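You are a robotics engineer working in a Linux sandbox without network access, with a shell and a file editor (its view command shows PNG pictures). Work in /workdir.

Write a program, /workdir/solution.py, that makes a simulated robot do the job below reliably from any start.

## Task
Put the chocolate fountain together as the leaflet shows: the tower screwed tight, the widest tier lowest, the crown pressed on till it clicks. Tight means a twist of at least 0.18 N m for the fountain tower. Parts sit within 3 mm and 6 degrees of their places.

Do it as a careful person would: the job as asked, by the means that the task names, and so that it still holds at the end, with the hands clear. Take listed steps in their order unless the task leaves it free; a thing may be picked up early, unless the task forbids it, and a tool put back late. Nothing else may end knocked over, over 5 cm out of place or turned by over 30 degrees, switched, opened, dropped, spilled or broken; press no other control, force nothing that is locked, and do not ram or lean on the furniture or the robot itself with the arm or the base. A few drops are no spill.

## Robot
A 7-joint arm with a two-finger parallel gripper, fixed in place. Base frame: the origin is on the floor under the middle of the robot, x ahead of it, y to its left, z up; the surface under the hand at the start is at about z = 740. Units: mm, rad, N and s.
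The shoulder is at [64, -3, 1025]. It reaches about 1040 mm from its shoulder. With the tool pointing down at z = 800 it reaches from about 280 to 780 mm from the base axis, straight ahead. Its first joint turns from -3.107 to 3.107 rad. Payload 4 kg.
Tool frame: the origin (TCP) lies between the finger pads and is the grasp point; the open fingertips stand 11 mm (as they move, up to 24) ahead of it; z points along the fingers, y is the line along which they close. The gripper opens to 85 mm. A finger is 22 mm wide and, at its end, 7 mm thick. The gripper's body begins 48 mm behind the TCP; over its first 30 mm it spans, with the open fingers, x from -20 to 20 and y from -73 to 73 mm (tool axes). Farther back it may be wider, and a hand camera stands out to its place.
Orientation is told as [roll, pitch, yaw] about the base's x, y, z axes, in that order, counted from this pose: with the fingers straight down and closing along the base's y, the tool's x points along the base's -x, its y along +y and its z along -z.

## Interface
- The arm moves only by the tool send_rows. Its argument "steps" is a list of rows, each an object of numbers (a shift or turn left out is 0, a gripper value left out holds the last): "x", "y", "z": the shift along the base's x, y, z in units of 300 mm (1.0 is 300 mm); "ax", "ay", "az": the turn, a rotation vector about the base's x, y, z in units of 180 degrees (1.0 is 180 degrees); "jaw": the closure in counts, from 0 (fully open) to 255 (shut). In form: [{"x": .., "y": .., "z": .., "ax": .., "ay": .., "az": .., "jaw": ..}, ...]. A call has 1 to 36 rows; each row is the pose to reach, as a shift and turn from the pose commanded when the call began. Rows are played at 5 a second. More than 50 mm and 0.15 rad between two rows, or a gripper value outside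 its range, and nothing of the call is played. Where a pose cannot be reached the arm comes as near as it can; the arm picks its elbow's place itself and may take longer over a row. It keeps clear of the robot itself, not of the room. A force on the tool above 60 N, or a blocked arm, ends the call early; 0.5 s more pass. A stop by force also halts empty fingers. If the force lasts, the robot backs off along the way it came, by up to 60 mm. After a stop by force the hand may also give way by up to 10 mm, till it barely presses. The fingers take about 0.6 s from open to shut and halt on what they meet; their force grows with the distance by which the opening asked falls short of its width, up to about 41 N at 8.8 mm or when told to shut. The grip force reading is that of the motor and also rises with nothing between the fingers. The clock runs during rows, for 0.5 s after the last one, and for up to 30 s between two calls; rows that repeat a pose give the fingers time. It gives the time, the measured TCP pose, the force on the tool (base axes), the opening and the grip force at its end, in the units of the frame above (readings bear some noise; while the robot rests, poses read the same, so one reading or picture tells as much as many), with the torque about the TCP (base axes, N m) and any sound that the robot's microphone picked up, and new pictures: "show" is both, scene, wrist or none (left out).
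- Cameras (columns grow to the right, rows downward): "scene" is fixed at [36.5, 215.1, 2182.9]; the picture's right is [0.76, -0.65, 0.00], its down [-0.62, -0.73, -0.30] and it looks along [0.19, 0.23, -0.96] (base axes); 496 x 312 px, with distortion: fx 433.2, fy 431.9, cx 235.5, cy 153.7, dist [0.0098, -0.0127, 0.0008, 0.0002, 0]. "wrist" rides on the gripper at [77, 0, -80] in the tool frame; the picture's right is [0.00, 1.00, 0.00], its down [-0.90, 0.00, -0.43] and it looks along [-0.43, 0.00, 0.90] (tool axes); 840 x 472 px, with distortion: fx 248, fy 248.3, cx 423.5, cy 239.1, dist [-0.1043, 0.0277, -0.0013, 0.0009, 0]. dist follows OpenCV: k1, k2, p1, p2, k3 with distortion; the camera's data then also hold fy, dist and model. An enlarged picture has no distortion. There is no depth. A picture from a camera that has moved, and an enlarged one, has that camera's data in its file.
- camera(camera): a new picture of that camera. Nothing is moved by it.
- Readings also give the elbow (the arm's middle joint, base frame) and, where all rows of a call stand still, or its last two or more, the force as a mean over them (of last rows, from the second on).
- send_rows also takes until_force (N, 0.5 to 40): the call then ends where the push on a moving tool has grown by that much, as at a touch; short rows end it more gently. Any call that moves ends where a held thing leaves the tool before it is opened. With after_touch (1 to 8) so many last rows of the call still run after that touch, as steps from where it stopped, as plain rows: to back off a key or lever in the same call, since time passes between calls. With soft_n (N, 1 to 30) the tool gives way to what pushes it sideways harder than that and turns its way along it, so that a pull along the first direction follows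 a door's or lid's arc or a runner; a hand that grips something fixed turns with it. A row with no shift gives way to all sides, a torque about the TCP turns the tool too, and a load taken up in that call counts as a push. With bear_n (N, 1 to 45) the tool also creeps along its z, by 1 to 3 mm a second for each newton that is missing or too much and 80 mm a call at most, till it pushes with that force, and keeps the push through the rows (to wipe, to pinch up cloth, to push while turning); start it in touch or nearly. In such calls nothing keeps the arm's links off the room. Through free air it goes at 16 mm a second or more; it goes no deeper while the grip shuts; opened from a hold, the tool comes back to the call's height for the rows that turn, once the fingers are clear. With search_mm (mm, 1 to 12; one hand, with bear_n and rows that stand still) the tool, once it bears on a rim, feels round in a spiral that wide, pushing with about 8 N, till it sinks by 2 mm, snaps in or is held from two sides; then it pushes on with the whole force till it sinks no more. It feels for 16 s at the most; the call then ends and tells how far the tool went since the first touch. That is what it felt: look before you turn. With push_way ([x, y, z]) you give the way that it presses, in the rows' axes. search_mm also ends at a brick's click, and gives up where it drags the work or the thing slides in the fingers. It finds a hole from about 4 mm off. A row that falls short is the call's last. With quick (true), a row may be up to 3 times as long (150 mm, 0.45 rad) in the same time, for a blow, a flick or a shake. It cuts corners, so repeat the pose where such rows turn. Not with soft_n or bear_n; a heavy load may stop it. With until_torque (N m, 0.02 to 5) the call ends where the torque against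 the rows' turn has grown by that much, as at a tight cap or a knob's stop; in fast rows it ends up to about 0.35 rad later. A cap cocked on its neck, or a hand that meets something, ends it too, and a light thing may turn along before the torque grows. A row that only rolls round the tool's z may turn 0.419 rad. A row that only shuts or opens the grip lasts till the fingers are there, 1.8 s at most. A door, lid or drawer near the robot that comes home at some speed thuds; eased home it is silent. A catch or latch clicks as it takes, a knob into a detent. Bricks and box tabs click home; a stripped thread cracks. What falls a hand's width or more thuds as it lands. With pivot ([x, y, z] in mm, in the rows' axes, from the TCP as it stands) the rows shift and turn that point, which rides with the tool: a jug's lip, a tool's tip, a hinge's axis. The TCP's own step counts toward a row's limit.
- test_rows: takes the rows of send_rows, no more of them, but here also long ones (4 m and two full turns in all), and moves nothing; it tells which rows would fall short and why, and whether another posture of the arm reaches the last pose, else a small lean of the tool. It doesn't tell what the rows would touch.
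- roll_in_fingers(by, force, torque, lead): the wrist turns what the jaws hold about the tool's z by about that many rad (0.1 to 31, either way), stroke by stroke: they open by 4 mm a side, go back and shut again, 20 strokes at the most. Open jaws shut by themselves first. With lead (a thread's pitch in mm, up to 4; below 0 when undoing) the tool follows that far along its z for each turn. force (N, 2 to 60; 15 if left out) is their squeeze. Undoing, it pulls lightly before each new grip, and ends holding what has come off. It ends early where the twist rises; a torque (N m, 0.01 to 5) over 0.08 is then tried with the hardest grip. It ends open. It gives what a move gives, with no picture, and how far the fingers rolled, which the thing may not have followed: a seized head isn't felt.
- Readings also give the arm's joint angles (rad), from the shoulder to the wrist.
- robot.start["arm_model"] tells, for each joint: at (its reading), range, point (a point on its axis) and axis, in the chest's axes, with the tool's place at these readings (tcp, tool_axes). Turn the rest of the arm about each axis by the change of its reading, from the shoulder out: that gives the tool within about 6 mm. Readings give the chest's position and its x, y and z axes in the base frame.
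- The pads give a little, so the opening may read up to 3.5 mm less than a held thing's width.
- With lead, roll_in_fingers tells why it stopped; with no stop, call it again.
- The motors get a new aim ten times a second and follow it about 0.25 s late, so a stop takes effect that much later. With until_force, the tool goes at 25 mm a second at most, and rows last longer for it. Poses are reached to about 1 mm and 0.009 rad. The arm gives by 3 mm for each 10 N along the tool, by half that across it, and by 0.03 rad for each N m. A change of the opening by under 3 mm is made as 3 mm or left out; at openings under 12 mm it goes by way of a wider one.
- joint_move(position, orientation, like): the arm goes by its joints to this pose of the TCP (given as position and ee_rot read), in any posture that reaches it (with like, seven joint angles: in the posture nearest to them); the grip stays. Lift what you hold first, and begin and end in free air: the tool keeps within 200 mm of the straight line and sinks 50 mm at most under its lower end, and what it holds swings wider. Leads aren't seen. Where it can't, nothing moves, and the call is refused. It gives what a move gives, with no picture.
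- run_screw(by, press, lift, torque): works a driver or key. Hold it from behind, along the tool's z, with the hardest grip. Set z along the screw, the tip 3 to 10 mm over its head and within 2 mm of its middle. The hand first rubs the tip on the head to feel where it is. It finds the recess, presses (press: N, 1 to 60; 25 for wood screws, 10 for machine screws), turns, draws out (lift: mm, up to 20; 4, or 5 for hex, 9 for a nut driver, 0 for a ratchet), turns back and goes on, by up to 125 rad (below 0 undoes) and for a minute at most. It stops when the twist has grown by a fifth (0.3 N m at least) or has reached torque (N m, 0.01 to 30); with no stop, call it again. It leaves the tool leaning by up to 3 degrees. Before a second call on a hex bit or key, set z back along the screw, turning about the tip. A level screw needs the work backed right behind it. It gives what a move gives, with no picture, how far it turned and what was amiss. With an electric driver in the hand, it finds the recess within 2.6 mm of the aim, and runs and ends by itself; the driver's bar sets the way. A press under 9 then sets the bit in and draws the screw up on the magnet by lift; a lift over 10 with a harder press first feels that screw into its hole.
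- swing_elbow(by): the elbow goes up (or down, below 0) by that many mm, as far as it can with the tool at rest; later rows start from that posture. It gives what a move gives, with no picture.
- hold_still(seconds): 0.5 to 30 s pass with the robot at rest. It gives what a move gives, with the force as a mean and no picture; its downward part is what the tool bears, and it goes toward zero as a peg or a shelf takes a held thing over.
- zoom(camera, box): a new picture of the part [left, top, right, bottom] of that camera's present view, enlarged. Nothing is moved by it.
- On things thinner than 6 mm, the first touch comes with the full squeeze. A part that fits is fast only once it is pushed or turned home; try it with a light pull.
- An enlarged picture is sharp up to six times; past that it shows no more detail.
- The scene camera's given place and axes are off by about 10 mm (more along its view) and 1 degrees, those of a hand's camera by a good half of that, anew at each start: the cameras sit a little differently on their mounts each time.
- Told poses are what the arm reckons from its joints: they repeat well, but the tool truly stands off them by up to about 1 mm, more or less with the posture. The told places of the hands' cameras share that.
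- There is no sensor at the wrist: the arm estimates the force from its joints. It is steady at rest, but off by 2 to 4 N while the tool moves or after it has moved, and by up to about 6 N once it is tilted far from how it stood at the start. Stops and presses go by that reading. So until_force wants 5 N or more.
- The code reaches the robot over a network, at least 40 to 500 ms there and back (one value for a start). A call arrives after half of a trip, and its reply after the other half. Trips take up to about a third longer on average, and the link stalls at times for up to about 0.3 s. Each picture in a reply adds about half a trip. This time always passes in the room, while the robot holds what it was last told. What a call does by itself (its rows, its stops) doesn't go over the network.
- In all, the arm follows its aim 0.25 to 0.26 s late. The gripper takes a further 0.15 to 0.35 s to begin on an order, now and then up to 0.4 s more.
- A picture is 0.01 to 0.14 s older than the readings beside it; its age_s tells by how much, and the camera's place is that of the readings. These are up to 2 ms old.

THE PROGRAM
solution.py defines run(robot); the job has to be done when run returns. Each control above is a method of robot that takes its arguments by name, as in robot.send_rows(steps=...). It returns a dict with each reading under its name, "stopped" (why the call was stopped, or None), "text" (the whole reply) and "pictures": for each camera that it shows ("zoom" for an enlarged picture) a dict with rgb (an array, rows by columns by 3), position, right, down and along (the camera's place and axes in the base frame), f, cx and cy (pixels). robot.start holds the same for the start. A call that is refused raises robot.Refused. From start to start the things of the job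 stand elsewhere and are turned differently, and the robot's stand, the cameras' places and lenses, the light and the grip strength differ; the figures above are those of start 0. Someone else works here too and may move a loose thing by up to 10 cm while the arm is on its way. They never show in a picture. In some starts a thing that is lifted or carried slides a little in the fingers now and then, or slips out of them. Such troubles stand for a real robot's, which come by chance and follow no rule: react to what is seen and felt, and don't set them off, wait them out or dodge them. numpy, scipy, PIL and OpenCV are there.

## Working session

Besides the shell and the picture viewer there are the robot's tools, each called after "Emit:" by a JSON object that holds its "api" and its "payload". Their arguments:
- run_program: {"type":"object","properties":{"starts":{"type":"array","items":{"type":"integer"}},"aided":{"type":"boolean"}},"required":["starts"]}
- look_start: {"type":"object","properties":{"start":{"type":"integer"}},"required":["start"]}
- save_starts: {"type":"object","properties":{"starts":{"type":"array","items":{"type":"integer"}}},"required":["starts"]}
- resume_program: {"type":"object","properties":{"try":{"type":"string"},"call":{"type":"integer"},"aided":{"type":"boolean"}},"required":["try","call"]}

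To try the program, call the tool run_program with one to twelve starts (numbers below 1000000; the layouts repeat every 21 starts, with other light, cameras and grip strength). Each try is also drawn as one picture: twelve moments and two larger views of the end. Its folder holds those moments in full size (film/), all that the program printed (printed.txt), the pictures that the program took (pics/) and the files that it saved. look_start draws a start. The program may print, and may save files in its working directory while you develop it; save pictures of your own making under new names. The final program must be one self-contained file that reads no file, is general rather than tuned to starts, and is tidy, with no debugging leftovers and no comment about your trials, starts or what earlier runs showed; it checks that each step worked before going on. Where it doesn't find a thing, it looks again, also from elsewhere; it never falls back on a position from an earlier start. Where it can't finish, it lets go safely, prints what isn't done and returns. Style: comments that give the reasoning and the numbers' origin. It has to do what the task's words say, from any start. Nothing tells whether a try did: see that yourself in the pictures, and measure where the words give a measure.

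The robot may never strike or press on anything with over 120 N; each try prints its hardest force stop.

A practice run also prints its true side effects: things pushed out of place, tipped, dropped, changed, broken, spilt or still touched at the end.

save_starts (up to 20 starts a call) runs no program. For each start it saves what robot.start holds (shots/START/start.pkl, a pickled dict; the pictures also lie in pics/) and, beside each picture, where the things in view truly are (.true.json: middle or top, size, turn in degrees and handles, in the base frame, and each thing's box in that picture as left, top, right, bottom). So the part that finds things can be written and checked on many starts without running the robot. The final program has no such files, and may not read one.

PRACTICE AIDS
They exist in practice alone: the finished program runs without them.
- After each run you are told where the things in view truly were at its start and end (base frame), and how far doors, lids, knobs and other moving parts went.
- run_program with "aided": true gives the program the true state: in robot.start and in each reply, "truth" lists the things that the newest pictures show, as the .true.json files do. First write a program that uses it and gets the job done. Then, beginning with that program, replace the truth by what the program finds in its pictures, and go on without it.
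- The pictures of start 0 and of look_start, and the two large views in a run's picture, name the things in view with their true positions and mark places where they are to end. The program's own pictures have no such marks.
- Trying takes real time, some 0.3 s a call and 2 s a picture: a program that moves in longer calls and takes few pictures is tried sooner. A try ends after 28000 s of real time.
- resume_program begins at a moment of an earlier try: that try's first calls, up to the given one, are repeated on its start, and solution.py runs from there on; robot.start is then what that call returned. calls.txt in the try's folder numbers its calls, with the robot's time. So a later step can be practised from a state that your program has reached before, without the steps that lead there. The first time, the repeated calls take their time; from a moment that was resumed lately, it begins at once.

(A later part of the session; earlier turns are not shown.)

```bash
cd /workdir && sed -n 1650,2032p solution.py
```

```text
        planner.go(plan)
        views, others = [], planner.things(body)
        for distance in (22, 0):
            views.append(arm.look(body.skin(), 14))
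            seen = best_fit(body, views, others, slack=(4, 4, 2), lean=0.05)
            if seen.match < least:
                raise Trouble('the %s is no longer where it was' % body.shape.name)
            planner.replace(body, seen.body)
            body = seen.body
            R = turn_onto(first.axis, body.axis) @ plan.R
            p = body.foot - R @ grip.held.foot
            if distance:
                if (np.linalg.norm(p - plan.p + STAND_OFF * way_in(plan.R)) > 3
                        and planner.plan_pick(body, grip, opening, poses=(p[None], R[None])).cost == np.inf):
                    misses.pop()
                    raise Moved('the %s has moved' % body.shape.name)
                self.way_out = arm.p, arm.R
            if not self.feel_toward(p + distance * way_in(R), R, 10 if distance else 3, 3):
                planner.bumps.append((p, R))
                misses.pop()
                raise Trouble('the fingers met something on their way to the %s' % body.shape.name)
        arm.set_gap(grip.shut)
        self.grip = grip._replace(held=body.seen_from(arm.p, arm.R))
        planner.replace(body)
        self.check_held()
        misses.pop()

    def feel_toward(self, p, R, stride, within):
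        """Goes toward the pose till something is felt, and tells whether it came that near.  The
        force estimate jumps where a joint changes its direction, so a touch counts if it is felt twice."""
        arm, last = self.arm, np.inf
        while True:
            stopped = arm.line(p, R, stride=stride, until_force=TOUCH)
            left = np.linalg.norm(arm.p - p)
            if not stopped or left < within:
                return True
            if left > last - 2 or 'force' not in arm.reply['stopped']:
                return False
            last, stride = left, min(stride, 2)

    def lift(self, height):
        """Lifts the part and looks how it hangs.  If that is askew, it is put back for a new grip."""
        arm, planner, low = self.arm, self.planner, self.arm.p
        self.pull_up(low + planner.plan_lift(height, self.grip.held))
        try:
            self.measure_held(0.45)
        except Trouble:
            if self.holds():
                planner.bumps.append((low, arm.R))
                self.feel_toward(low, arm.R, 3, 0)
                self.give_up_grip()
            raise
        self.way_out = None

    def pull_up(self, p):
        """A part that sticks would take the motor along, or whatever holds it; so it is let go instead."""
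        arm, low = self.arm, self.arm.p
        if not self.feel_toward(p, arm.R, 5, 3) and self.holds():
            arm.line(low, stride=3, until_force=TOUCH)
            raise Trouble('the %s sticks fast' % self.give_up_grip().name)

    def give_up_grip(self):
        """Opens the fingers, and gives the part's shape.  Till it is found again, the part is taken to
        be in its seat if it was over the stack, and else to stand right below."""
        arm, planner = self.arm, self.planner
        left, seat = self.grip.held.moved(arm.p, arm.R), self.seat(self.steps[0])[0]
        if left.shape is seat.shape and np.hypot(*(left.foot - seat.foot)[:2]) < 30:
            planner.perched = [seat]
        else:
            planner.lost.append(planner.bench.rest(left.shape, left.middle, left.axis))
        arm.set_gap(min(max(self.grip.width, arm.gap) + RELEASE, 85))
        self.grip = None
        return left.shape

    def holds(self):
        """The pads give, so the opening reads up to 3.5 mm short."""
        grip, arm = self.grip, self.arm
        return (grip is not None and not arm.slipped
                and max(grip.width - 6, grip.shut + 0.8, 1.5) < arm.gap < grip.width + 4)

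    def check_held(self):
        if not self.holds():
            raise Trouble('the %s is not in the fingers' % self.grip.held.shape.name)

    def measure_held(self, least=0.3):
        """The part settles, and may slide or swivel between the pads, but it stays midway between
        them.  Gives how far its foot has strayed since it was last measured."""
        arm, built = self.arm, self.planner.built
        self.check_held()
        view = arm.look(self.grip.held.moved(arm.p, arm.R).skin(), 12)
        body = self.grip.held.moved(arm.p, arm.R)
        seen = best_fit(body, [view], built, slack=(3, 2, 3), lean=(0.03, 0.08, 0.03), axes=arm.R)
        if seen.match < 0.6:
            # The pads act as a hinge, and the part may have slid out along them as well.
            pads = arm.p + (tip_ahead(arm.gap) - 8) * arm.R[:, 2]
            swings = [body.seen_from(pads, np.eye(3)).moved(pads, turn(0.06 * k * arm.R[:, 1])) for k in range(-15, 16)]
            # A pose that shows little of the part, or shows it end on, could match by chance.
            enough = 0.5 * view.span(body, built)
            swings = [other for other in swings if view.span(other, built) >= enough]
            swung = max((slide(other, view, 15, built, level=False) for other in swings), key=lambda t: t[0])[1]
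            swung = swung._replace(foot=swung.foot + arm.R[:, 1] * ((body.middle - swung.middle) @ arm.R[:, 1]))
            wider = max((best_fit(start, [view], built, slack=(9, 2, 9), lean=(0.05, lean, 0.05), axes=arm.R, tries=24)
                         for start, lean in ((body, 0.3), (swung, 0.1))), key=lambda f: f.match)
            if wider.match > seen.match + 0.08 and view.span(wider.body, built) >= enough:
                seen = wider
        # What the picture doesn't tell would drift from look to look; so a new place has to match better.
        still = fit(body, [view], built, slack=(0.01,) * 3, lean=1e-4)
        seen = still if still.match > seen.match - 0.02 else seen
        held = seen.body.seen_from(arm.p, arm.R)
        if seen.match < least:
            raise Trouble('the %s lies askew in the fingers' % body.shape.name)
        self.grip = self.grip._replace(held=held)
        return np.linalg.norm(seen.body.foot - body.foot)

    # ---- putting on

    def pose_for(self, seat):
        """The pose nearest to the present one at which the held part would sit there."""
        R = turn_onto(self.arm.R @ self.grip.held.axis, seat.axis) @ self.arm.R
        return seat.foot - R @ self.grip.held.foot, R

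    def carry_to(self, seats, shorts=(3,), least=0.3):
        """Takes the part to rise mm over the handiest of the seats (body, rise), and gives that one.
        shorts: how far above its seat the hand may meet something, the lesser preferred."""
        planner = self.planner
        if not seats:
            raise NoWay('there is no free place on the board')
        for _ in range(3):
            plans = [(planner.plan_place(*seat, self.grip, self.arm.q, short), seat, short)
                     for seat in seats for short in shorts]
            plan, seat, _ = min(plans, key=lambda p: p[0].cost + p[2])
            planner.go(plan, self.grip.held)
            if self.measure_held(least) < 5:
                break
        return seat

    def lower(self, p, R, height):
        """Down to the pose and on till something is felt; slowly where the part meets its guide
        and its seat, as a stop takes a quarter of a second."""
        for above, stride, within in ((max(height - 38, 14), 2, 0), (14, 5, 0), (-6, 1.5, 6 + SEATED)):
            if self.arm.p[2] - p[2] > above + 2 and not self.feel_toward(p + above * UP, R, stride, within):
                break

    def feel_in(self, p):
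        """The part has caught on a rim above the place p; it is felt into the hole and lowered further."""
        arm = self.arm
        arm.rows([(arm.p, arm.R)] * 5, bear_n=9, search_mm=4, push_way=[0, 0, -1])
        self.lower(np.r_[arm.p[:2], p[2]], arm.R, arm.p[2] - p[2])

    def let_go(self):
        """Opens and draws back; gives the part as it was left."""
        arm = self.arm
        body = self.grip.held.moved(arm.p, arm.R)
        arm.set_gap(min(self.grip.width + RELEASE, 85))
        arm.line(arm.p - 45 * arm.R[:, 2], stride=12)
        self.grip = self.way_out = None
        return body

    def set_down(self, old=None):
        """Stands the held part on a free spot of the board, even if it is not well seen in the fingers."""
        spot, rise = self.carry_to(self.free_spots(self.grip.held.shape, old), shorts=(3, 15), least=0)
        p, R = self.pose_for(spot)
        self.way_out = p + rise * UP, R
        self.lower(p, R, rise)
        if spot.shape is AUGER and self.arm.p[2] - p[2] > HOLDER.height - 8 and self.holds():
            self.feel_in(p)
        self.check_held()
        body = self.let_go()
        self.planner.loose.append(self.planner.bench.rest(body.shape, body.middle, spot.axis))

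    def sight_guide(self, step):
        """Measures where the stud or the tower stands, and comes back."""
        arm, planner = self.arm, self.planner
        guide = next(body for body in planner.built if body.shape is step.guide)
        rest = [body for body in planner.built if body is not guide]
        home = Plan(0, arm.p, arm.R, arm.q)
        views = self.scout.sight(guide, rest, self.grip.held)
        seen = best_fit(guide, views, rest, slack=(3, 3, 1.5), lean=0.005)
        if seen.match < 0.35:
            raise Trouble('the motor is no longer where it was')
        planner.shift_stack(seen.body.top - guide.top)
        planner.go(home, self.grip.held)

    def put_on(self, step):
        """Threads the held part onto its guide.  It is let go only once it is felt to touch at its
        seat's height; if it catches higher up, it is lifted, measured anew and then felt in."""
        arm = self.arm
        self.carry_to([self.seat(step)])
        self.sight_guide(step)
        seat, rise = self.seat(step)
        # The fingertips stand out below the ring, and the auger may slide along in the fingers unseen.
        # But once the one is on the stud all round, or the other in the tower, it slides the rest by itself.
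        play = 12.0 if step.shape in (RING, AUGER) else SEATED
        arm.heard = ''
        for attempt in range(3):
            self.measure_held()
            p, R = self.pose_for(seat)
            self.way_out = p + rise * UP, R
            arm.line(p + (rise - 8) * UP, R, stride=4)
            self.lower(p, R, rise)
            if attempt and arm.p[2] - p[2] > play and self.holds():
                self.feel_in(p)
            self.check_held()
            if step.shape is not AUGER:         # which the tower hides by now
                self.measure_held()
            part = self.grip.held.moved(arm.p, arm.R)
            off, cocked = part.foot - seat.foot, RING.radius * np.hypot(*part.axis[:2]) * (step.shape is RING)
            if -play - 1 < off[2] < play - cocked and np.hypot(*off[:2]) < 5:
                if step.shape is CROWN:
                    self.press_home()
                self.planner.perched = [self.let_go()]
                return
            self.pull_up(self.way_out[0] * UP + arm.p * (1 - UP))
        raise Trouble('the %s does not go down to its seat' % step.shape.name)

    def press_home(self):
        """Each further mm adds 3 N.  The crown clicks under 10 N, and slides in the fingers from 25."""
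        arm = self.arm
        for _ in range(7):
            if 'snap' in arm.heard or 'click' in arm.heard:
                return
            arm.rows([(arm.p - 1.2 * UP, arm.R)] * 3)
        raise Trouble('the crown does not click')

    def screw_home(self, tower):
        """The tower stands on its thread's start; it is taken anew from above and turned till it is tight."""
        arm, tight = self.arm, False
        self.take(tower, TURNING_GRIP, 60, self.planner.plan_pick(tower, TURNING_GRIP, 60))
        for _ in range(5):          # the thread takes some 20 rad
            arm.note(arm.robot.roll_in_fingers(by=10, force=25, torque=TIGHT, lead=PITCH))
            tight = 'torque' in (arm.reply['stopped'] or '')
            if tight:
                break
        self.planner.perched = [self.let_go()]
        if not tight:
            raise Trouble('the tower does not get tight')

    def unscrew(self, tower):
        """A tower that has jammed on its thread is turned back till it comes off in the fingers."""
        arm = self.arm
        self.take(tower, TURNING_GRIP, 60, self.planner.plan_pick(tower, TURNING_GRIP, 60))
        for _ in range(4):
            arm.note(arm.robot.roll_in_fingers(by=-10, force=25, torque=0.42, lead=-PITCH))
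            if self.holds():
                return arm.set_gap(0)
        self.planner.perched = [self.let_go()]
        raise Trouble('the tower does not come off its thread')

    def find_on_stack(self, step, views, least):
        """Looks for the part on the stack's axis, at its seat or caught higher up, and notes it as perched."""
        planner, (seat, rise) = self.planner, self.seat(step)
        seen = best_fit(seat, views, planner.built, slack=(1.5, 1.5, 5), lean=0.03, tries=8)
        if seen.match < least:
            fits = [fit(seat._replace(foot=seat.foot + h * UP), views, planner.built, (3, 3, 3), 0.08)
                    for h in np.arange(-THREAD, rise - 15, 4)]
            if step.shape is RING:          # it may hang cocked on the stud
                fits.append(best_fit(max(fits, key=lambda f: f.merit).body, views, planner.built, (3, 3, 5), 0.25))
            # The collars and the tower's own rims match a sleeve at many heights, so this asks for more.
            seen, least = max(fits, key=lambda f: f.merit), 0.72 if step.shape is SLEEVE else 0.55
        if seen.match >= least:
            planner.perched = [seen.body]
        return seen.match >= least

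    def confirm(self, step):
        """Ticks off the perched part if it sits as it should, and tells so; the tower is screwed home first."""
        planner, seat = self.planner, self.seat(step)[0]
        if step.shape is TOWER and planner.perched[0].foot[2] < seat.foot[2] + SEATED:
            self.screw_home(planner.perched[0])
            seat = seat._replace(foot=seat.foot - THREAD * UP)
            if not self.find_on_stack(step._replace(height=TOWER_FOOT), self.scout.sight(seat, planner.built), 0.5):
                raise Trouble('the tower is not to be seen on the motor')
            # The motor may have slid a little under the twist, and the tower shows where to.
            tower = planner.perched[0]
            planner.shift_stack(tower.foot - seat.foot)
            planner.perched, seat = [tower], seat._replace(foot=np.r_[tower.foot[:2], seat.foot[2]])
        part = planner.perched[0]
        off = part.foot - seat.foot
        if (max(abs(off[2]), np.hypot(*off[:2])) < SEATED and angle(part.axis, UP) < 0.12
                and (step.shape is not CROWN or 'snap' in self.arm.heard)):
            planner.perched = []
            planner.built.append(seat)
            self.steps.pop(0)
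        return not planner.perched

    # ---- the whole

    def advance(self, step):
        if self.grip is None:
            self.fetch(step)
        elif self.grip.held.shape is not step.shape:
            self.set_down()
        if self.grip is None:
            return
        try:
            self.put_on(step)
        except NoWay:           # it has shifted in the fingers, so that this grip no longer serves
            return self.set_down()
        # It is looked at from where the hand is and, if that leaves doubt, from two sides.
        seat = self.seat(step)[0]
        if not (self.find_on_stack(step, [self.arm.look(seat.skin(), 14)], 0.45) and self.confirm(step)
                or self.find_on_stack(step, self.scout.sight(seat, self.planner.built), 0.6) and self.confirm(step)):
            raise Trouble('the %s is not seen to sit right' % step.shape.name)

    def back_off(self):
        """Out from among things by the way that the hand came, with the fingers open unless they hold;
        and further up if it is still close to any."""
        arm, planner = self.arm, self.planner
        if self.grip is not None and not self.holds():
            self.give_up_grip()
        pose, self.way_out, held = self.way_out, None, self.grip and self.grip.held
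        if pose is not None:
            arm.line(*pose, stride=6, until_force=20)
        if planner.surveyed and planner.bit_gaps(arm.p, arm.R, held)[0].min() < 8:
            self.feel_toward(arm.p + planner.plan_lift(60, held), arm.R, 5, 3)

    def take_stock(self, tries):
        """At the start and after a setback nothing is taken for granted: the stack and the parts
        are looked for, from further places and with less doubt while any is missing."""
        planner, scout, step = self.planner, self.scout, self.steps[0]
        if not planner.built:
            scout.get_bearings()
        if self.grip is not None:
            scout.find_stack(scout.sweep(SURVEY_ROUNDS[0], self.grip.held))
            if tries > 2:
                self.set_down()
            return
        self.arm.set_gap(85)
        views, wanted = [], [later.shape for later in self.steps]
        for places, least in zip(SURVEY_ROUNDS, (0.45, 0.42, 0.37)):
            views += scout.sweep(places)
            missing = scout.find_parts(views, wanted, least)
            if places is SURVEY_ROUNDS[0]:
                if (step.shape in missing and tries > 1
                        and self.find_on_stack(step, scout.sight(self.seat(step)[0], planner.built), 0.72)):
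                    missing.remove(step.shape)
                    wanted.remove(step.shape)
                else:
                    planner.perched = []
            if not missing:
                break
        if planner.perched:
            self.confirm(step)

    def run(self):
        tries = 0
        while self.steps and tries < TRIES:
            step, left, tries = self.steps[0], len(self.steps), tries + 1
            try:
                if not self.sure:
                    self.back_off()
                    self.take_stock(tries)
                    self.sure = True
                if len(self.steps) == left:
                    self.advance(step)
            except self.mishaps as trouble:
                print('Setback: %s.' % trouble)
                self.sure = self.sure and isinstance(trouble, Moved)
            tries = tries if len(self.steps) == left else 0
        self.finish()

    def finish(self):
        """Leaves nothing in the fingers and the hand clear, and tells what is not done."""
        arm = self.arm
        for attempt in range(4):
            try:
                self.back_off()
                if self.planner.surveyed:
                    self.scout.sweep(SURVEY_ROUNDS[0][:1], self.grip and self.grip.held)
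                if self.grip is None:
                    break
                if attempt < 2:
                    self.set_down()
                else:           # no free spot can be reached, so it is stood on whatever is below
                    self.feel_toward(arm.p + UP * (TABLE_Z - self.grip.held.moved(arm.p, arm.R).lowest()), arm.R, 5, 0)
                    self.planner.lost.append(self.let_go())
            except self.mishaps as trouble:
                print('Could not draw back: %s.' % trouble)
        left = ', '.join(step.shape.name for step in self.steps)
        print('Not done: ' + left if left else 'The fountain is together.')


def run(robot):
    Job(robot).run()
```

Emit:
{"api": "run_program", "payload": {"starts": [20,103,105,106,107,108,109,110,111,112,113,114], "aided": false}}

```text
start 20: the program ran to its end; ended at 1005 s after 509 calls; force stops 0; side effects: none; picture: runs/048_start20/film.png
truly, at the start (base frame, mm): fountain motor middle [414.0, 310.0, 806.0], turned -45.0 degrees; fountain bowl middle [269.0, 575.0, 773.0], turned -45.0 degrees; sealing ring middle [418.0, 504.0, 763.0], turned -45.0 degrees; spiral auger middle [676.0, 239.0, 853.0], turned -45.0 degrees; widest tier middle [240.0, 383.0, 770.0], turned -45.0 degrees; spacer sleeve middle [755.0, 54.0, 757.0], turned -43.0 degrees; wide tier middle [540.0, 53.0, 769.0], turned -156.0 degrees; spacer sleeve middle [583.0, 197.0, 763.0], turned 48.0 degrees; narrow tier middle [59.0, 518.0, 768.0], turned 8.0 degrees; spacer sleeve middle [702.0, 170.0, 763.0], turned -99.0 degrees; narrowest tier middle [691.0, 3.0, 764.0], turned 14.0 degrees; fountain tower middle [526.0, 387.0, 772.0], turned 123.0 degrees; fountain crown middle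 [800.0, 215.0, 761.0], turned 24.0 degrees
truly, at the end (base frame, mm): fountain motor middle [414.0, 310.0, 806.0], turned -45.0 degrees; fountain bowl middle [415.0, 310.0, 858.0], turned -76.0 degrees; spiral auger middle [415.0, 311.0, 961.0], turned -14.0 degrees; widest tier middle [415.0, 310.0, 887.0], turned -95.0 degrees; wide tier middle [415.0, 310.0, 928.0], turned -115.0 degrees; narrow tier middle [415.0, 310.0, 969.0], turned -52.0 degrees; narrowest tier middle [414.0, 309.0, 1010.0], turned 16.0 degrees; fountain tower middle [414.0, 310.0, 943.0], turned 10.0 degrees; fountain crown middle [414.0, 310.0, 1042.0], turned 37.0 degrees; fountain board middle [429.0, 324.0, 766.0], turned -45.0 degrees
Setback: the sealing ring is not seen to sit right.
Setback: the tower sticks fast.
The fountain is together.

start 103: the program ran to its end; ended at 920 s after 439 calls; force stops 0; side effects: none; picture: runs/048_start103/film.png
truly, at the start (base frame, mm): fountain motor middle [337.0, 539.0, 806.0], turned 145.0 degrees; fountain bowl middle [114.0, 723.0, 773.0], turned -45.0 degrees; sealing ring middle [263.0, 653.0, 763.0], turned -45.0 degrees; spiral auger middle [523.0, 390.0, 853.0], turned -45.0 degrees; widest tier middle [86.0, 531.0, 770.0], turned -45.0 degrees; spacer sleeve middle [408.0, 421.0, 763.0], turned -134.0 degrees; wide tier middle [333.0, 237.0, 769.0], turned -44.0 degrees; spacer sleeve middle [389.0, 136.0, 763.0], turned -172.0 degrees; narrow tier middle [-80.0, 669.0, 768.0], turned 142.0 degrees; spacer sleeve middle [431.0, 313.0, 763.0], turned 127.0 degrees; narrowest tier middle [575.0, 186.0, 764.0], turned -45.0 degrees; fountain tower middle [509.0, 512.0, 767.0], turned 97.0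 degrees; fountain crown middle [267.0, 377.0, 766.0], turned 12.0 degrees; fountain board middle [275.0, 473.0, 766.0], turned -45.0 degrees
truly, at the end (base frame, mm): fountain motor middle [337.0, 539.0, 806.0], turned 145.0 degrees; fountain bowl middle [337.0, 539.0, 858.0], turned -71.0 degrees; spiral auger middle [336.0, 539.0, 961.0], turned 37.0 degrees; widest tier middle [337.0, 539.0, 887.0], turned -74.0 degrees; wide tier middle [338.0, 539.0, 928.0], turned -24.0 degrees; narrow tier middle [338.0, 540.0, 969.0], turned 102.0 degrees; narrowest tier middle [337.0, 538.0, 1010.0], turned -25.0 degrees; fountain tower middle [337.0, 539.0, 943.0], turned -51.0 degrees; fountain crown middle [337.0, 539.0, 1042.0], turned 31.0 degrees; fountain board middle [275.0, 473.0, 766.0], turned -45.0 degrees
The fountain is together.

start 105: the program ran to its end; ended at 1068 s after 461 calls; force stops 0; side effects: none; picture: runs/048_start105/film.png
truly, at the start (base frame, mm): fountain motor middle [261.0, 524.0, 806.0], turned -45.0 degrees; fountain bowl middle [114.0, 788.0, 773.0], turned -45.0 degrees; sealing ring middle [263.0, 719.0, 763.0], turned -45.0 degrees; spiral auger middle [523.0, 456.0, 853.0], turned -45.0 degrees; widest tier middle [85.0, 596.0, 770.0], turned -45.0 degrees; spacer sleeve middle [226.0, 380.0, 763.0], turned 138.0 degrees; wide tier middle [329.0, 345.0, 769.0], turned -45.0 degrees; spacer sleeve middle [611.0, 320.0, 763.0], turned -144.0 degrees; narrow tier middle [-34.0, 688.0, 768.0], turned -45.0 degrees; spacer sleeve middle [543.0, 357.0, 763.0], turned -42.0 degrees; narrowest tier middle [411.0, 243.0, 767.0], turned -45.0 degrees; fountain tower middle [429.0, 514.0, 772.0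], turned -118.0 degrees; fountain crown middle [496.0, 197.0, 766.0], turned -34.0 degrees; fountain board middle [275.0, 539.0, 766.0], turned -45.0 degrees
truly, at the end (base frame, mm): fountain motor middle [260.0, 524.0, 806.0], turned -45.0 degrees; fountain bowl middle [261.0, 524.0, 858.0], turned -21.0 degrees; spiral auger middle [260.0, 526.0, 961.0], turned 95.0 degrees; widest tier middle [260.0, 524.0, 887.0], turned -48.0 degrees; wide tier middle [261.0, 524.0, 928.0], turned -45.0 degrees; narrow tier middle [260.0, 525.0, 969.0], turned -61.0 degrees; narrowest tier middle [260.0, 525.0, 1010.0], turned -26.0 degrees; fountain tower middle [260.0, 524.0, 943.0], turned -15.0 degrees; fountain crown middle [260.0, 524.0, 1042.0], turned 41.0 degrees; fountain board middle [275.0, 539.0, 766.0], turned -45.0 degrees
The fountain is together.

start 106: the program ran to its end; ended at 1233 s after 488 calls; force stops 0; side effects: none; picture: runs/048_start106/film.png
truly, at the start (base frame, mm): fountain motor middle [220.0, 472.0, 806.0], turned 143.0 degrees; fountain bowl middle [125.0, 779.0, 773.0], turned -45.0 degrees; sealing ring middle [273.0, 708.0, 763.0], turned -45.0 degrees; spiral auger middle [530.0, 441.0, 853.0], turned -45.0 degrees; widest tier middle [94.0, 587.0, 770.0], turned -45.0 degrees; spacer sleeve middle [370.0, 505.0, 763.0], turned 128.0 degrees; wide tier middle [338.0, 267.0, 769.0], turned -56.0 degrees; spacer sleeve middle [569.0, 230.0, 758.0], turned -20.0 degrees; narrow tier middle [-51.0, 684.0, 768.0], turned -133.0 degrees; spacer sleeve middle [591.0, 423.0, 763.0], turned 151.0 degrees; narrowest tier middle [463.0, 204.0, 767.0], turned 152.0 degrees; fountain tower middle [454.0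, 448.0, 772.0], turned -63.0 degrees; fountain crown middle [680.0, 359.0, 762.0], turned 37.0 degrees
truly, at the end (base frame, mm): fountain motor middle [220.0, 472.0, 806.0], turned 143.0 degrees; fountain bowl middle [220.0, 472.0, 858.0], turned -5.0 degrees; spiral auger middle [219.0, 474.0, 961.0], turned -6.0 degrees; widest tier middle [220.0, 472.0, 887.0], turned 25.0 degrees; wide tier middle [221.0, 472.0, 928.0], turned 74.0 degrees; narrow tier middle [220.0, 472.0, 969.0], turned -144.0 degrees; narrowest tier middle [221.0, 472.0, 1010.0], turned -158.0 degrees; fountain tower middle [220.0, 472.0, 943.0], turned -73.0 degrees; fountain crown middle [220.0, 472.0, 1042.0], turned -162.0 degrees; fountain board middle [283.0, 527.0, 766.0], turned -45.0 degrees
The fountain is together.

start 107: the program ran to its end; ended at 1039 s after 474 calls; force stops 0; side effects: none; picture: runs/048_start107/film.png
truly, at the start (base frame, mm): fountain motor middle [291.0, 476.0, 806.0], turned -131.0 degrees; fountain bowl middle [164.0, 754.0, 773.0], turned -45.0 degrees; sealing ring middle [313.0, 683.0, 763.0], turned -45.0 degrees; spiral auger middle [570.0, 418.0, 853.0], turned -45.0 degrees; widest tier middle [134.0, 562.0, 770.0], turned -45.0 degrees; spacer sleeve middle [462.0, 144.0, 763.0], turned -138.0 degrees; wide tier middle [582.0, 224.0, 769.0], turned 59.0 degrees; spacer sleeve middle [688.0, 396.0, 758.0], turned -171.0 degrees; narrow tier middle [-51.0, 679.0, 766.0], turned -40.0 degrees; spacer sleeve middle [440.0, 540.0, 763.0], turned -79.0 degrees; narrowest tier middle [708.0, 293.0, 763.0], turned 53.0 degrees; fountain tower middle [360.0, 587.0, 772.0], turned -176.0 degrees; fountain crown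 middle [413.0, 277.0, 766.0], turned -179.0 degrees
truly, at the end (base frame, mm): fountain motor middle [291.0, 476.0, 806.0], turned -131.0 degrees; fountain bowl middle [291.0, 476.0, 858.0], turned -25.0 degrees; spiral auger middle [290.0, 476.0, 961.0], turned 95.0 degrees; widest tier middle [290.0, 476.0, 887.0], turned -65.0 degrees; wide tier middle [291.0, 476.0, 928.0], turned 122.0 degrees; narrow tier middle [291.0, 476.0, 969.0], turned -75.0 degrees; narrowest tier middle [291.0, 476.0, 1010.0], turned 71.0 degrees; fountain tower middle [291.0, 476.0, 943.0], turned -8.0 degrees; fountain crown middle [291.0, 476.0, 1042.0], turned -140.0 degrees; fountain board middle [323.0, 503.0, 766.0], turned -45.0 degrees
Setback: the tower has moved.
Setback: the tower lies askew in the fingers.
The fountain is together.

start 108: the program ran to its end; ended at 975 s after 465 calls; force stops 0; side effects: none; picture: runs/048_start108/film.png
truly, at the start (base frame, mm): fountain motor middle [283.0, 304.0, 806.0], turned 136.0 degrees; fountain bowl middle [199.0, 646.0, 773.0], turned -45.0 degrees; sealing ring middle [347.0, 575.0, 763.0], turned -45.0 degrees; spiral auger middle [605.0, 310.0, 853.0], turned -45.0 degrees; widest tier middle [169.0, 453.0, 770.0], turned -45.0 degrees; spacer sleeve middle [698.0, 150.0, 758.0], turned 98.0 degrees; wide tier middle [460.0, 250.0, 769.0], turned -126.0 degrees; spacer sleeve middle [405.0, 407.0, 763.0], turned 2.0 degrees; narrow tier middle [50.0, 547.0, 768.0], turned -45.0 degrees; spacer sleeve middle [758.0, 241.0, 758.0], turned 34.0 degrees; narrowest tier middle [535.0, 120.0, 767.0], turned 141.0 degrees; fountain tower middle [332.0, 442.0, 772.0], turned -157.0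 degrees; fountain crown middle [629.0, 192.0, 766.0], turned 129.0 degrees
truly, at the end (base frame, mm): fountain motor middle [283.0, 304.0, 806.0], turned 136.0 degrees; fountain bowl middle [283.0, 304.0, 858.0], turned -15.0 degrees; spiral auger middle [283.0, 304.0, 961.0], turned -31.0 degrees; widest tier middle [284.0, 304.0, 887.0], turned -105.0 degrees; wide tier middle [283.0, 304.0, 928.0], turned -84.0 degrees; narrow tier middle [284.0, 304.0, 969.0], turned -94.0 degrees; narrowest tier middle [284.0, 305.0, 1010.0], turned -162.0 degrees; fountain tower middle [283.0, 304.0, 943.0], turned -68.0 degrees; fountain crown middle [283.0, 304.0, 1042.0], turned -169.0 degrees; fountain board middle [358.0, 395.0, 766.0], turned -45.0 degrees
The fountain is together.

start 109: the program ran to its end; ended at 995 s after 454 calls; force stops 0; side effects: none; picture: runs/048_start109/film.png
truly, at the start (base frame, mm): fountain motor middle [420.0, 306.0, 806.0], turned -44.0 degrees; fountain bowl middle [270.0, 568.0, 773.0], turned -44.0 degrees; sealing ring middle [420.0, 500.0, 763.0], turned -44.0 degrees; spiral auger middle [683.0, 240.0, 853.0], turned -44.0 degrees; widest tier middle [189.0, 391.0, 770.0], turned -129.0 degrees; spacer sleeve middle [772.0, 222.0, 763.0], turned 86.0 degrees; wide tier middle [468.0, 102.0, 769.0], turned 31.0 degrees; spacer sleeve middle [346.0, 199.0, 763.0], turned 62.0 degrees; narrow tier middle [53.0, 474.0, 765.0], turned 41.0 degrees; spacer sleeve middle [678.0, 10.0, 763.0], turned 150.0 degrees; narrowest tier middle [574.0, 26.0, 767.0], turned -44.0 degrees; fountain tower middle [575.0, 214.0, 772.0], turned 82.0 degrees; fountain crown middle [735.0, 101.0, 766.0],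 turned -178.0 degrees; fountain board middle [434.0, 320.0, 766.0], turned -44.0 degrees
truly, at the end (base frame, mm): fountain motor middle [420.0, 306.0, 806.0], turned -44.0 degrees; fountain bowl middle [420.0, 305.0, 858.0], turned -72.0 degrees; spiral auger middle [420.0, 306.0, 961.0], turned -45.0 degrees; widest tier middle [420.0, 306.0, 887.0], turned -178.0 degrees; wide tier middle [420.0, 305.0, 928.0], turned 52.0 degrees; narrow tier middle [420.0, 306.0, 969.0], turned -31.0 degrees; narrowest tier middle [419.0, 305.0, 1010.0], turned -15.0 degrees; fountain tower middle [420.0, 306.0, 943.0], turned -74.0 degrees; fountain crown middle [420.0, 306.0, 1042.0], turned -125.0 degrees; fountain board middle [434.0, 320.0, 766.0], turned -44.0 degrees
The fountain is together.

start 110: the program ran to its end; ended at 1011 s after 453 calls; force stops 0; side effects: none; picture: runs/048_start110/film.png
truly, at the start (base frame, mm): fountain motor middle [241.0, 421.0, 806.0], turned -45.0 degrees; fountain bowl middle [96.0, 686.0, 773.0], turned -45.0 degrees; sealing ring middle [244.0, 615.0, 763.0], turned -45.0 degrees; spiral auger middle [502.0, 350.0, 853.0], turned -45.0 degrees; widest tier middle [66.0, 494.0, 770.0], turned -45.0 degrees; spacer sleeve middle [396.0, 529.0, 763.0], turned -146.0 degrees; wide tier middle [332.0, 210.0, 769.0], turned -73.0 degrees; spacer sleeve middle [169.0, 321.0, 763.0], turned -152.0 degrees; narrow tier middle [-96.0, 627.0, 768.0], turned -63.0 degrees; spacer sleeve middle [551.0, 191.0, 763.0], turned -51.0 degrees; narrowest tier middle [416.0, 96.0, 767.0], turned -112.0 degrees; fountain tower middle [189.0, 559.0, 772.0], turned -7.0 degrees; fountain crown middle [593.0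, 326.0, 766.0], turned 31.0 degrees
truly, at the end (base frame, mm): fountain motor middle [241.0, 421.0, 806.0], turned -45.0 degrees; fountain bowl middle [241.0, 421.0, 858.0], turned -25.0 degrees; spiral auger middle [241.0, 421.0, 961.0], turned -12.0 degrees; widest tier middle [241.0, 421.0, 887.0], turned 97.0 degrees; wide tier middle [240.0, 421.0, 928.0], turned -112.0 degrees; narrow tier middle [241.0, 421.0, 969.0], turned -81.0 degrees; narrowest tier middle [241.0, 421.0, 1010.0], turned -47.0 degrees; fountain tower middle [241.0, 421.0, 943.0], turned -38.0 degrees; fountain crown middle [241.0, 421.0, 1042.0], turned 32.0 degrees; fountain board middle [255.0, 435.0, 766.0], turned -45.0 degrees
The fountain is together.

start 111: the program ran to its end; ended at 1218 s after 547 calls; force stops 0; side effects: none; picture: runs/048_start111/film.png
truly, at the start (base frame, mm): fountain motor middle [282.0, 509.0, 806.0], turned -46.0 degrees; fountain bowl middle [140.0, 776.0, 773.0], turned -46.0 degrees; sealing ring middle [288.0, 704.0, 763.0], turned -46.0 degrees; spiral auger middle [543.0, 435.0, 853.0], turned -46.0 degrees; widest tier middle [108.0, 584.0, 770.0], turned -46.0 degrees; spacer sleeve middle [591.0, 483.0, 758.0], turned -8.0 degrees; wide tier middle [347.0, 328.0, 769.0], turned -46.0 degrees; spacer sleeve middle [516.0, 164.0, 759.0], turned -62.0 degrees; narrow tier middle [-19.0, 720.0, 768.0], turned -133.0 degrees; spacer sleeve middle [611.0, 314.0, 763.0], turned -145.0 degrees; narrowest tier middle [401.0, 185.0, 767.0], turned -133.0 degrees; fountain tower middle [511.0, 540.0, 769.0], turned 20.0 degrees; fountain crown middle [636.0, 413.0, 766.0], turned -75.0 degrees; fountain board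 middle [296.0, 523.0, 766.0], turned -46.0 degrees
truly, at the end (base frame, mm): fountain motor middle [282.0, 509.0, 806.0], turned -46.0 degrees; fountain bowl middle [281.0, 509.0, 858.0], turned -25.0 degrees; spiral auger middle [280.0, 508.0, 961.0], turned -11.0 degrees; widest tier middle [281.0, 509.0, 887.0], turned -59.0 degrees; wide tier middle [281.0, 509.0, 928.0], turned 55.0 degrees; narrow tier middle [282.0, 509.0, 969.0], turned -152.0 degrees; narrowest tier middle [281.0, 509.0, 1010.0], turned -39.0 degrees; fountain tower middle [282.0, 509.0, 943.0], turned -63.0 degrees; fountain crown middle [282.0, 509.0, 1042.0], turned -49.0 degrees; fountain board middle [296.0, 523.0, 766.0], turned -46.0 degrees
Setback: the arm fell short on its way (the held thing left the tool; the commanded pose is now the measured one).
Setback: the arm fell short on its way (the held thing left the tool; the commanded pose is now the measured one).
Setback: the narrowest tier is no longer where it was.
The fountain is together.

start 112: the program ran to its end; ended at 1021 s after 489 calls; force stops 0; side effects: none; picture: runs/048_start112/film.png
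truly, at the start (base frame, mm): fountain motor middle [221.0, 425.0, 806.0], turned -45.0 degrees; fountain bowl middle [77.0, 691.0, 773.0], turned -45.0 degrees; sealing ring middle [226.0, 619.0, 763.0], turned -45.0 degrees; spiral auger middle [483.0, 353.0, 853.0], turned -45.0 degrees; widest tier middle [47.0, 498.0, 770.0], turned -45.0 degrees; spacer sleeve middle [391.0, 318.0, 763.0], turned -75.0 degrees; wide tier middle [292.0, 228.0, 769.0], turned 145.0 degrees; spacer sleeve middle [375.0, 458.0, 763.0], turned 71.0 degrees; narrow tier middle [-122.0, 647.0, 768.0], turned -135.0 degrees; spacer sleeve middle [578.0, 194.0, 758.0], turned 177.0 degrees; narrowest tier middle [411.0, 139.0, 767.0], turned 103.0 degrees; fountain tower middle [542.0, 377.0, 768.0], turned 155.0 degrees; fountain crown middle [630.0, 271.0, 762.0], turned 69.0 degrees; fountain board middle [236.0, 439.0, 766.0], turned -45.0 degrees
truly, at the end (base frame, mm): fountain motor middle [221.0, 425.0, 806.0], turned -46.0 degrees; fountain bowl middle [221.0, 425.0, 858.0], turned -13.0 degrees; spiral auger middle [221.0, 424.0, 961.0], turned -2.0 degrees; widest tier middle [221.0, 425.0, 887.0], turned 104.0 degrees; wide tier middle [222.0, 425.0, 928.0], turned 108.0 degrees; narrow tier middle [221.0, 425.0, 969.0], turned -144.0 degrees; narrowest tier middle [221.0, 425.0, 1010.0], turned 172.0 degrees; fountain tower middle [221.0, 425.0, 943.0], turned -50.0 degrees; fountain crown middle [221.0, 425.0, 1042.0], turned -176.0 degrees; fountain board middle [236.0, 439.0, 766.0], turned -45.0 degrees
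Setback: the spacer sleeve is not in the fingers.
The fountain is together.

start 113: the program ran to its end; ended at 1102 s after 489 calls; force stops 0; side effects: none; picture: runs/048_start113/film.png
truly, at the start (base frame, mm): fountain motor middle [308.0, 486.0, 806.0], turned -45.0 degrees; fountain bowl middle [163.0, 752.0, 773.0], turned -45.0 degrees; sealing ring middle [312.0, 681.0, 763.0], turned -45.0 degrees; spiral auger middle [570.0, 416.0, 853.0], turned -45.0 degrees; widest tier middle [134.0, 559.0, 770.0], turned -45.0 degrees; spacer sleeve middle [525.0, 442.0, 763.0], turned -139.0 degrees; wide tier middle [413.0, 242.0, 769.0], turned -23.0 degrees; spacer sleeve middle [612.0, 474.0, 758.0], turned 117.0 degrees; narrow tier middle [-50.0, 705.0, 766.0], turned -12.0 degrees; spacer sleeve middle [593.0, 233.0, 763.0], turned 42.0 degrees; narrowest tier middle [502.0, 113.0, 764.0], turned 54.0 degrees; fountain tower middle [734.0, 303.0, 760.0], turned -50.0 degrees; fountain crown middle [497.0, 527.0, 766.0], turned 178.0 degrees; fountain board middle [322.0, 501.0, 766.0], turned -45.0 degrees
truly, at the end (base frame, mm): fountain motor middle [308.0, 486.0, 806.0], turned -45.0 degrees; fountain bowl middle [308.0, 486.0, 858.0], turned -24.0 degrees; spiral auger middle [309.0, 487.0, 961.0], turned 33.0 degrees; widest tier middle [308.0, 487.0, 887.0], turned -74.0 degrees; wide tier middle [309.0, 486.0, 928.0], turned -1.0 degrees; narrow tier middle [309.0, 486.0, 969.0], turned -24.0 degrees; narrowest tier middle [309.0, 487.0, 1010.0], turned 132.0 degrees; fountain tower middle [308.0, 486.0, 943.0], turned 63.0 degrees; fountain crown middle [308.0, 486.0, 1042.0], turned -170.0 degrees; fountain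 board middle [322.0, 501.0, 766.0], turned -45.0 degrees
Setback: the arm fell short on its way (the held thing left the tool; the commanded pose is now the measured one).
The fountain is together.

start 114: the program ran to its end; ended at 1079 s after 507 calls; force stops 0; side effects: none; picture: runs/048_start114/film.png
truly, at the start (base frame, mm): fountain motor middle [560.0, 195.0, 806.0], turned -91.0 degrees; fountain bowl middle [650.0, 484.0, 773.0], turned -91.0 degrees; sealing ring middle [702.0, 328.0, 763.0], turned -91.0 degrees; spiral auger middle [690.0, -42.0, 853.0], turned -91.0 degrees; widest tier middle [491.0, 372.0, 770.0], turned -91.0 degrees; spacer sleeve middle [727.0, 144.0, 763.0], turned 90.0 degrees; wide tier middle [476.0, 22.0, 769.0], turned -91.0 degrees; spacer sleeve middle [668.0, -218.0, 759.0], turned 141.0 degrees; narrow tier middle [476.0, 522.0, 768.0], turned -91.0 degrees; spacer sleeve middle [514.0, -84.0, 763.0], turned 43.0 degrees; narrowest tier middle [559.0, -217.0, 764.0], turned 38.0 degrees; fountain tower middle [725.0, 19.0, 848.0], turned -65.0 degrees; fountain crown middle [642.0, 24.0, 766.0], turned 14.0 degrees; fountain board middle [580.0, 195.0, 766.0], turned -91.0 degrees
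truly, at the end (base frame, mm): fountain motor middle [559.0, 195.0, 806.0], turned -92.0 degrees; fountain bowl middle [559.0, 195.0, 858.0], turned -73.0 degrees; spiral auger middle [560.0, 196.0, 961.0], turned -92.0 degrees; widest tier middle [559.0, 195.0, 887.0], turned -101.0 degrees; wide tier middle [559.0, 195.0, 928.0], turned -60.0 degrees; narrow tier middle [560.0, 195.0, 969.0], turned -125.0 degrees; narrowest tier middle [560.0, 194.0, 1010.0], turned 83.0 degrees; fountain tower middle [559.0, 195.0, 943.0], turned -54.0 degrees; fountain crown middle [559.0, 195.0, 1042.0], turned 37.0 degrees; fountain board middle [580.0, 195.0, 766.0], turned -91.0 degrees
Setback: the arm fell short on its way (the held thing left the tool; the commanded pose is now the measured one).
Setback: the arm fell short on its way (the held thing left the tool; the commanded pose is now the measured one).
The fountain is together.
```

View /workdir/runs/048_start20/film.png

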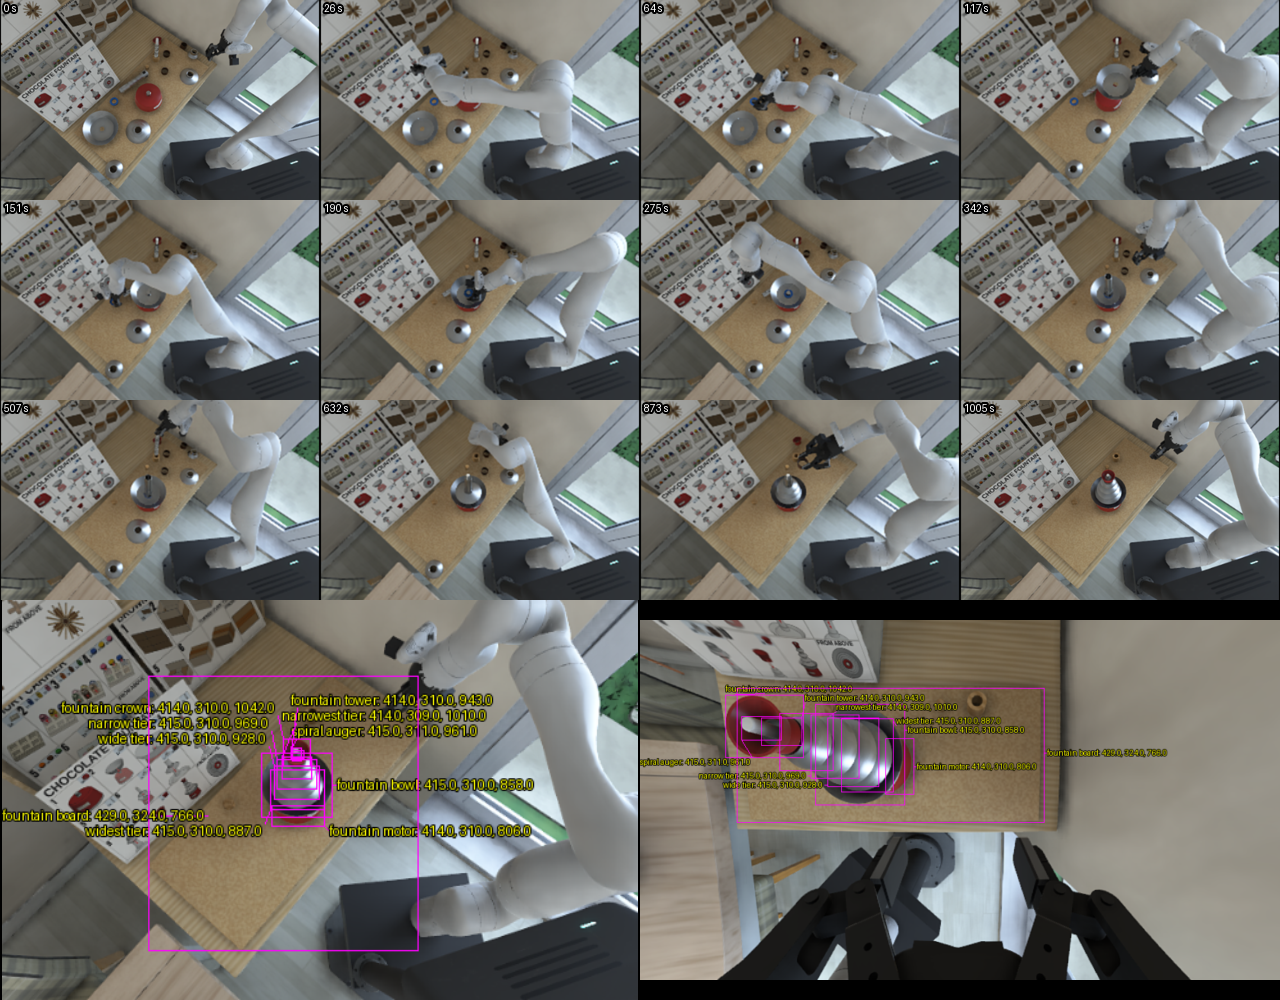

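```bash
cd /workdir && ls runs/048_start20 runs/048_start20/film; ls runs/048_start20/pics | wc -l; cut -c1-230 runs/048_start20/calls.txt | sed -n 30,175p
```

```text
runs/048_start20:
calls.txt
film
film.png
pics
printed.txt
solution.py

runs/048_start20/film:
00_0s.png
01_26s.png
02_64s.png
03_117s.png
04_151s.png
05_190s.png
06_275s.png
07_342s.png
08_507s.png
09_632s.png
10_873s.png
11_1005s.png
296
30 59.1 s zoom
31 61.5 s joint_move
32 63.8 s joint_move
33 63.9 s zoom
34 66.6 s joint_move
35 66.6 s zoom
36 96.0 s send_rows
37 97.8 s joint_move
38 99.7 s joint_move
39 99.7 s zoom
40 102.8 s send_rows
41 102.8 s zoom
42 106.7 s send_rows
43 107.9 s send_rows
44 110.1 s send_rows
45 110.1 s zoom
46 112.6 s joint_move
47 114.3 s joint_move
48 114.4 s zoom
49 116.6 s joint_move
50 118.5 s joint_move
51 118.5 s zoom
52 120.6 s joint_move
53 121.9 s joint_move
54 122.0 s zoom
55 124.3 s joint_move
56 125.8 s joint_move
57 125.8 s zoom
58 127.2 s send_rows
59 130.2 s send_rows
60 133.6 s send_rows
61 133.7 s zoom
62 135.5 s send_rows
63 136.9 s send_rows
64 136.9 s zoom
65 139.9 s send_rows
66 142.8 s joint_move
67 144.8 s joint_move
68 144.9 s zoom
69 147.1 s send_rows
70 147.1 s zoom
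71 149.4 s send_rows
72 150.6 s send_rows
73 152.8 s send_rows
74 152.8 s zoom
75 155.6 s joint_move
76 157.9 s joint_move
77 157.9 s zoom
78 159.7 s joint_move
79 159.8 s zoom
80 161.1 s joint_move
81 161.2 s zoom
82 163.2 s joint_move
83 163.2 s zoom
84 164.5 s send_rows
85 168.2 s send_rows
86 169.2 s send_rows
87 171.0 s send_rows
88 172.5 s send_rows
89 172.6 s zoom
90 173.7 s send_rows
91 179.3 s send_rows
92 179.4 s zoom
93 180.9 s send_rows
94 184.7 s send_rows
95 185.7 s send_rows
96 187.3 s send_rows
97 188.5 s send_rows
98 188.6 s zoom
99 190.3 s send_rows
100 191.7 s send_rows
101 191.7 s zoom
102 193.2 s joint_move
103 193.2 s zoom
104 194.8 s joint_move
105 196.3 s joint_move
106 196.3 s zoom
107 199.1 s send_rows
108 201.7 s joint_move
109 204.3 s joint_move
110 204.4 s zoom
111 206.7 s joint_move
112 206.7 s zoom
113 209.3 s joint_move
114 211.9 s joint_move
115 214.4 s joint_move
116 214.5 s zoom
117 216.7 s joint_move
118 218.9 s joint_move
119 218.9 s zoom
120 231.3 s joint_move
121 231.4 s zoom
122 232.8 s joint_move
123 232.9 s zoom
124 237.8 s send_rows
125 240.4 s joint_move
126 240.5 s zoom
127 242.6 s send_rows
128 242.7 s zoom
129 245.0 s send_rows
130 246.3 s send_rows
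131 248.9 s send_rows
132 249.0 s zoom
133 251.0 s joint_move
134 251.1 s zoom
135 252.4 s joint_move
136 252.5 s zoom
137 253.8 s joint_move
138 253.8 s zoom
139 255.7 s joint_move
140 255.7 s zoom
141 256.8 s send_rows
142 260.5 s send_rows
143 261.5 s send_rows
144 264.6 s send_rows
145 264.6 s zoom
146 265.7 s send_rows
147 267.1 s send_rows
148 267.1 s zoom
149 272.5 s send_rows
150 274.6 s joint_move
151 276.8 s joint_move
152 279.0 s joint_move
153 279.1 s zoom
154 281.2 s send_rows
155 281.3 s zoom
156 285.2 s send_rows
157 286.8 s send_rows
158 290.0 s send_rows
159 290.1 s zoom
160 293.3 s joint_move
161 295.3 s joint_move
162 298.0 s joint_move
163 300.7 s joint_move
164 303.4 s joint_move
165 306.0 s joint_move
166 308.8 s joint_move
167 308.9 s zoom
168 310.6 s joint_move
169 310.7 s zoom
170 312.1 s joint_move
171 312.1 s zoom
172 314.1 s joint_move
173 314.2 s zoom
174 315.6 s send_rows
175 318.6 s send_rows
```

```bash
cd /workdir && cut -c1-230 runs/048_start20/calls.txt | sed -n 175,260p | tr '\n' ';'; ls runs/048_start20/pics | grep png | tr '\n' ' ' | cut -c1-2500; cat my/mont.py
```

```text
175 318.6 s send_rows;176 321.8 s send_rows;177 321.9 s zoom;178 323.4 s send_rows;179 324.6 s send_rows;180 325.4 s send_rows;181 326.6 s send_rows;182 328.9 s send_rows;183 332.1 s send_rows;184 333.2 s send_rows;185 336.0 s joint_move;186 338.8 s joint_move;187 341.7 s joint_move;188 344.4 s joint_move;189 344.5 s zoom;190 346.8 s joint_move;191 346.9 s zoom;192 348.9 s joint_move;193 351.8 s joint_move;194 354.6 s joint_move;195 354.7 s zoom;196 356.9 s joint_move;197 359.0 s joint_move;198 359.1 s zoom;199 371.3 s joint_move;200 371.4 s zoom;201 372.8 s joint_move;202 372.8 s zoom;203 374.2 s send_rows;204 376.2 s joint_move;205 376.3 s zoom;206 378.5 s send_rows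;207 378.5 s zoom;208 380.9 s send_rows;209 382.7 s send_rows;210 434.5 s roll_in_fingers;211 481.8 s roll_in_fingers;212 483.1 s send_rows;213 484.4 s send_rows;214 487.3 s joint_move;215 488.7 s joint_move;216 488.8 s zoom;217 490.1 s joint_move;218 490.2 s zoom;219 492.6 s send_rows;220 494.8 s joint_move;221 496.1 s joint_move;222 496.1 s zoom;223 499.1 s send_rows;224 499.1 s zoom;225 502.9 s send_rows;226 504.3 s send_rows;227 507.4 s send_rows;228 507.5 s zoom;229 510.2 s joint_move;230 512.3 s joint_move;231 513.7 s joint_move;232 513.8 s zoom;233 515.7 s joint_move;234 515.8 s zoom;235 517.5 s joint_move;236 518.7 s joint_move;237 518.8 s zoom;238 521.4 s joint_move;239 521.4 s zoom;240 523.2 s send_rows;241 526.8 s send_rows;242 533.5 s send_rows;243 536.7 s send_rows;244 537.9 s send_rows;245 539.2 s send_rows;246 539.3 s zoom;247 542.0 s send_rows;248 545.2 s joint_move;249 548.0 s joint_move;250 550.9 s joint_move;251 553.7 s joint_move;252 556.5 s joint_move;253 556.5 s zoom;254 559.7 s send_rows;255 559.8 s zoom;256 563.7 s send_rows;257 565.5 s send_rows;258 567.7 s send_rows;259 567.8 s zoom;260 571.1 s joint_move;000_scene.png 000_wrist.png 007_zoom.png 009_zoom.png 014_zoom.png 020_zoom.png 023_zoom.png 029_zoom.png 037_zoom.png 039_zoom.png 043_zoom.png 045_zoom.png 050_zoom.png 053_zoom.png 058_zoom.png 061_zoom.png 065_zoom.png 068_zoom.png 072_zoom.png 077_zoom.png 080_zoom.png 085_zoom.png 087_zoom.png 092_zoom.png 095_zoom.png 098_zoom.png 100_zoom.png 102_zoom.png 109_zoom.png 113_zoom.png 119_zoom.png 123_zoom.png 125_zoom.png 128_zoom.png 133_zoom.png 135_zoom.png 140_zoom.png 143_zoom.png 146_zoom.png 148_zoom.png 151_zoom.png 153_zoom.png 158_zoom.png 160_zoom.png 162_zoom.png 164_zoom.png 166_zoom.png 172_zoom.png 175_zoom.png 181_zoom.png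 183_zoom.png 188_zoom.png 197_zoom.png 199_zoom.png 201_zoom.png 203_zoom.png 207_zoom.png 221_zoom.png 223_zoom.png 227_zoom.png 230_zoom.png 233_zoom.png 235_zoom.png 238_zoom.png 240_zoom.png 251_zoom.png 253_zoom.png 257_zoom.png 259_zoom.png 264_zoom.png 268_zoom.png 270_zoom.png 273_zoom.png 275_zoom.png 283_zoom.png 290_zoom.png 292_zoom.png 297_zoom.png 303_zoom.png 306_zoom.png 308_zoom.png 311_zoom.png 317_zoom.png 320_zoom.png 326_zoom.png 328_zoom.png 332_zoom.png 337_zoom.png 340_zoom.png 342_zoom.png 344_zoom.png 349_zoom.png 353_zoom.png 364_zoom.png 366_zoom.png 371_zoom.png 375_zoom.png 378_zoom.png 380_zoom.png 383_zoom.png 388_zoom.png 392_zoom.png 396_zoom.png 398_zoom.png 402_zoom.png 405_zoom.png 408_zoom.png 410_zoom.png 413_zoom.png 419_zoom.png 422_zoom.png 428_zoom.png 430_zoom.png 434_zoom.png 439_zoom.png 442_zoom.png 444_zoom.png 448_zoom.png 453_zoom.png 456_zoom.png 460_zoom.png 462_zoom.png 466_zoom.png 469_zoom.png 473_zoom.png 475_zoom.png 478_zoom.png 483_zoom.png 486_zoom.png 493_zoom.png 495_zoom.png 500_zoom.png 504_zoom.png 507_zoom.png 509_zoom.png 512_zoom.png 517_zoom.png 520_zoom.png 525_zoom.png 527_zoom.png 531_zoom.png 536_zoom.png 539_zoom.png 541_zoom.png 544_zoom.png 549_zoom.png 552_zoom.png 557_zoom.png 
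import sys,cv2,numpy as np,os
# usage: mont.py out cols scale rot files...
out,cols,sc,rot=sys.argv[1],int(sys.argv[2]),float(sys.argv[3]),int(sys.argv[4])
ims=[]
for f in sys.argv[5:]:
    im=cv2.imread(f)
    if rot: im=im[::-1,::-1].copy()
    im=cv2.resize(im,None,fx=sc,fy=sc,interpolation=cv2.INTER_AREA)
    cv2.putText(im,os.path.basename(f)[:-4],(3,14),0,0.5,(0,255,255),1)
    ims.append(im)
H=max(i.shape[0] for i in ims);W=max(i.shape[1] for i in ims)
ims=[cv2.copyMakeBorder(i,0,H-i.shape[0],0,W-i.shape[1],0) for i in ims]
while len(ims)%cols: ims.append(np.zeros_like(ims[0]))
cv2.imwrite(out,np.vstack([np.hstack(ims[i:i+cols]) for i in range(0,len(ims),cols)]))
```

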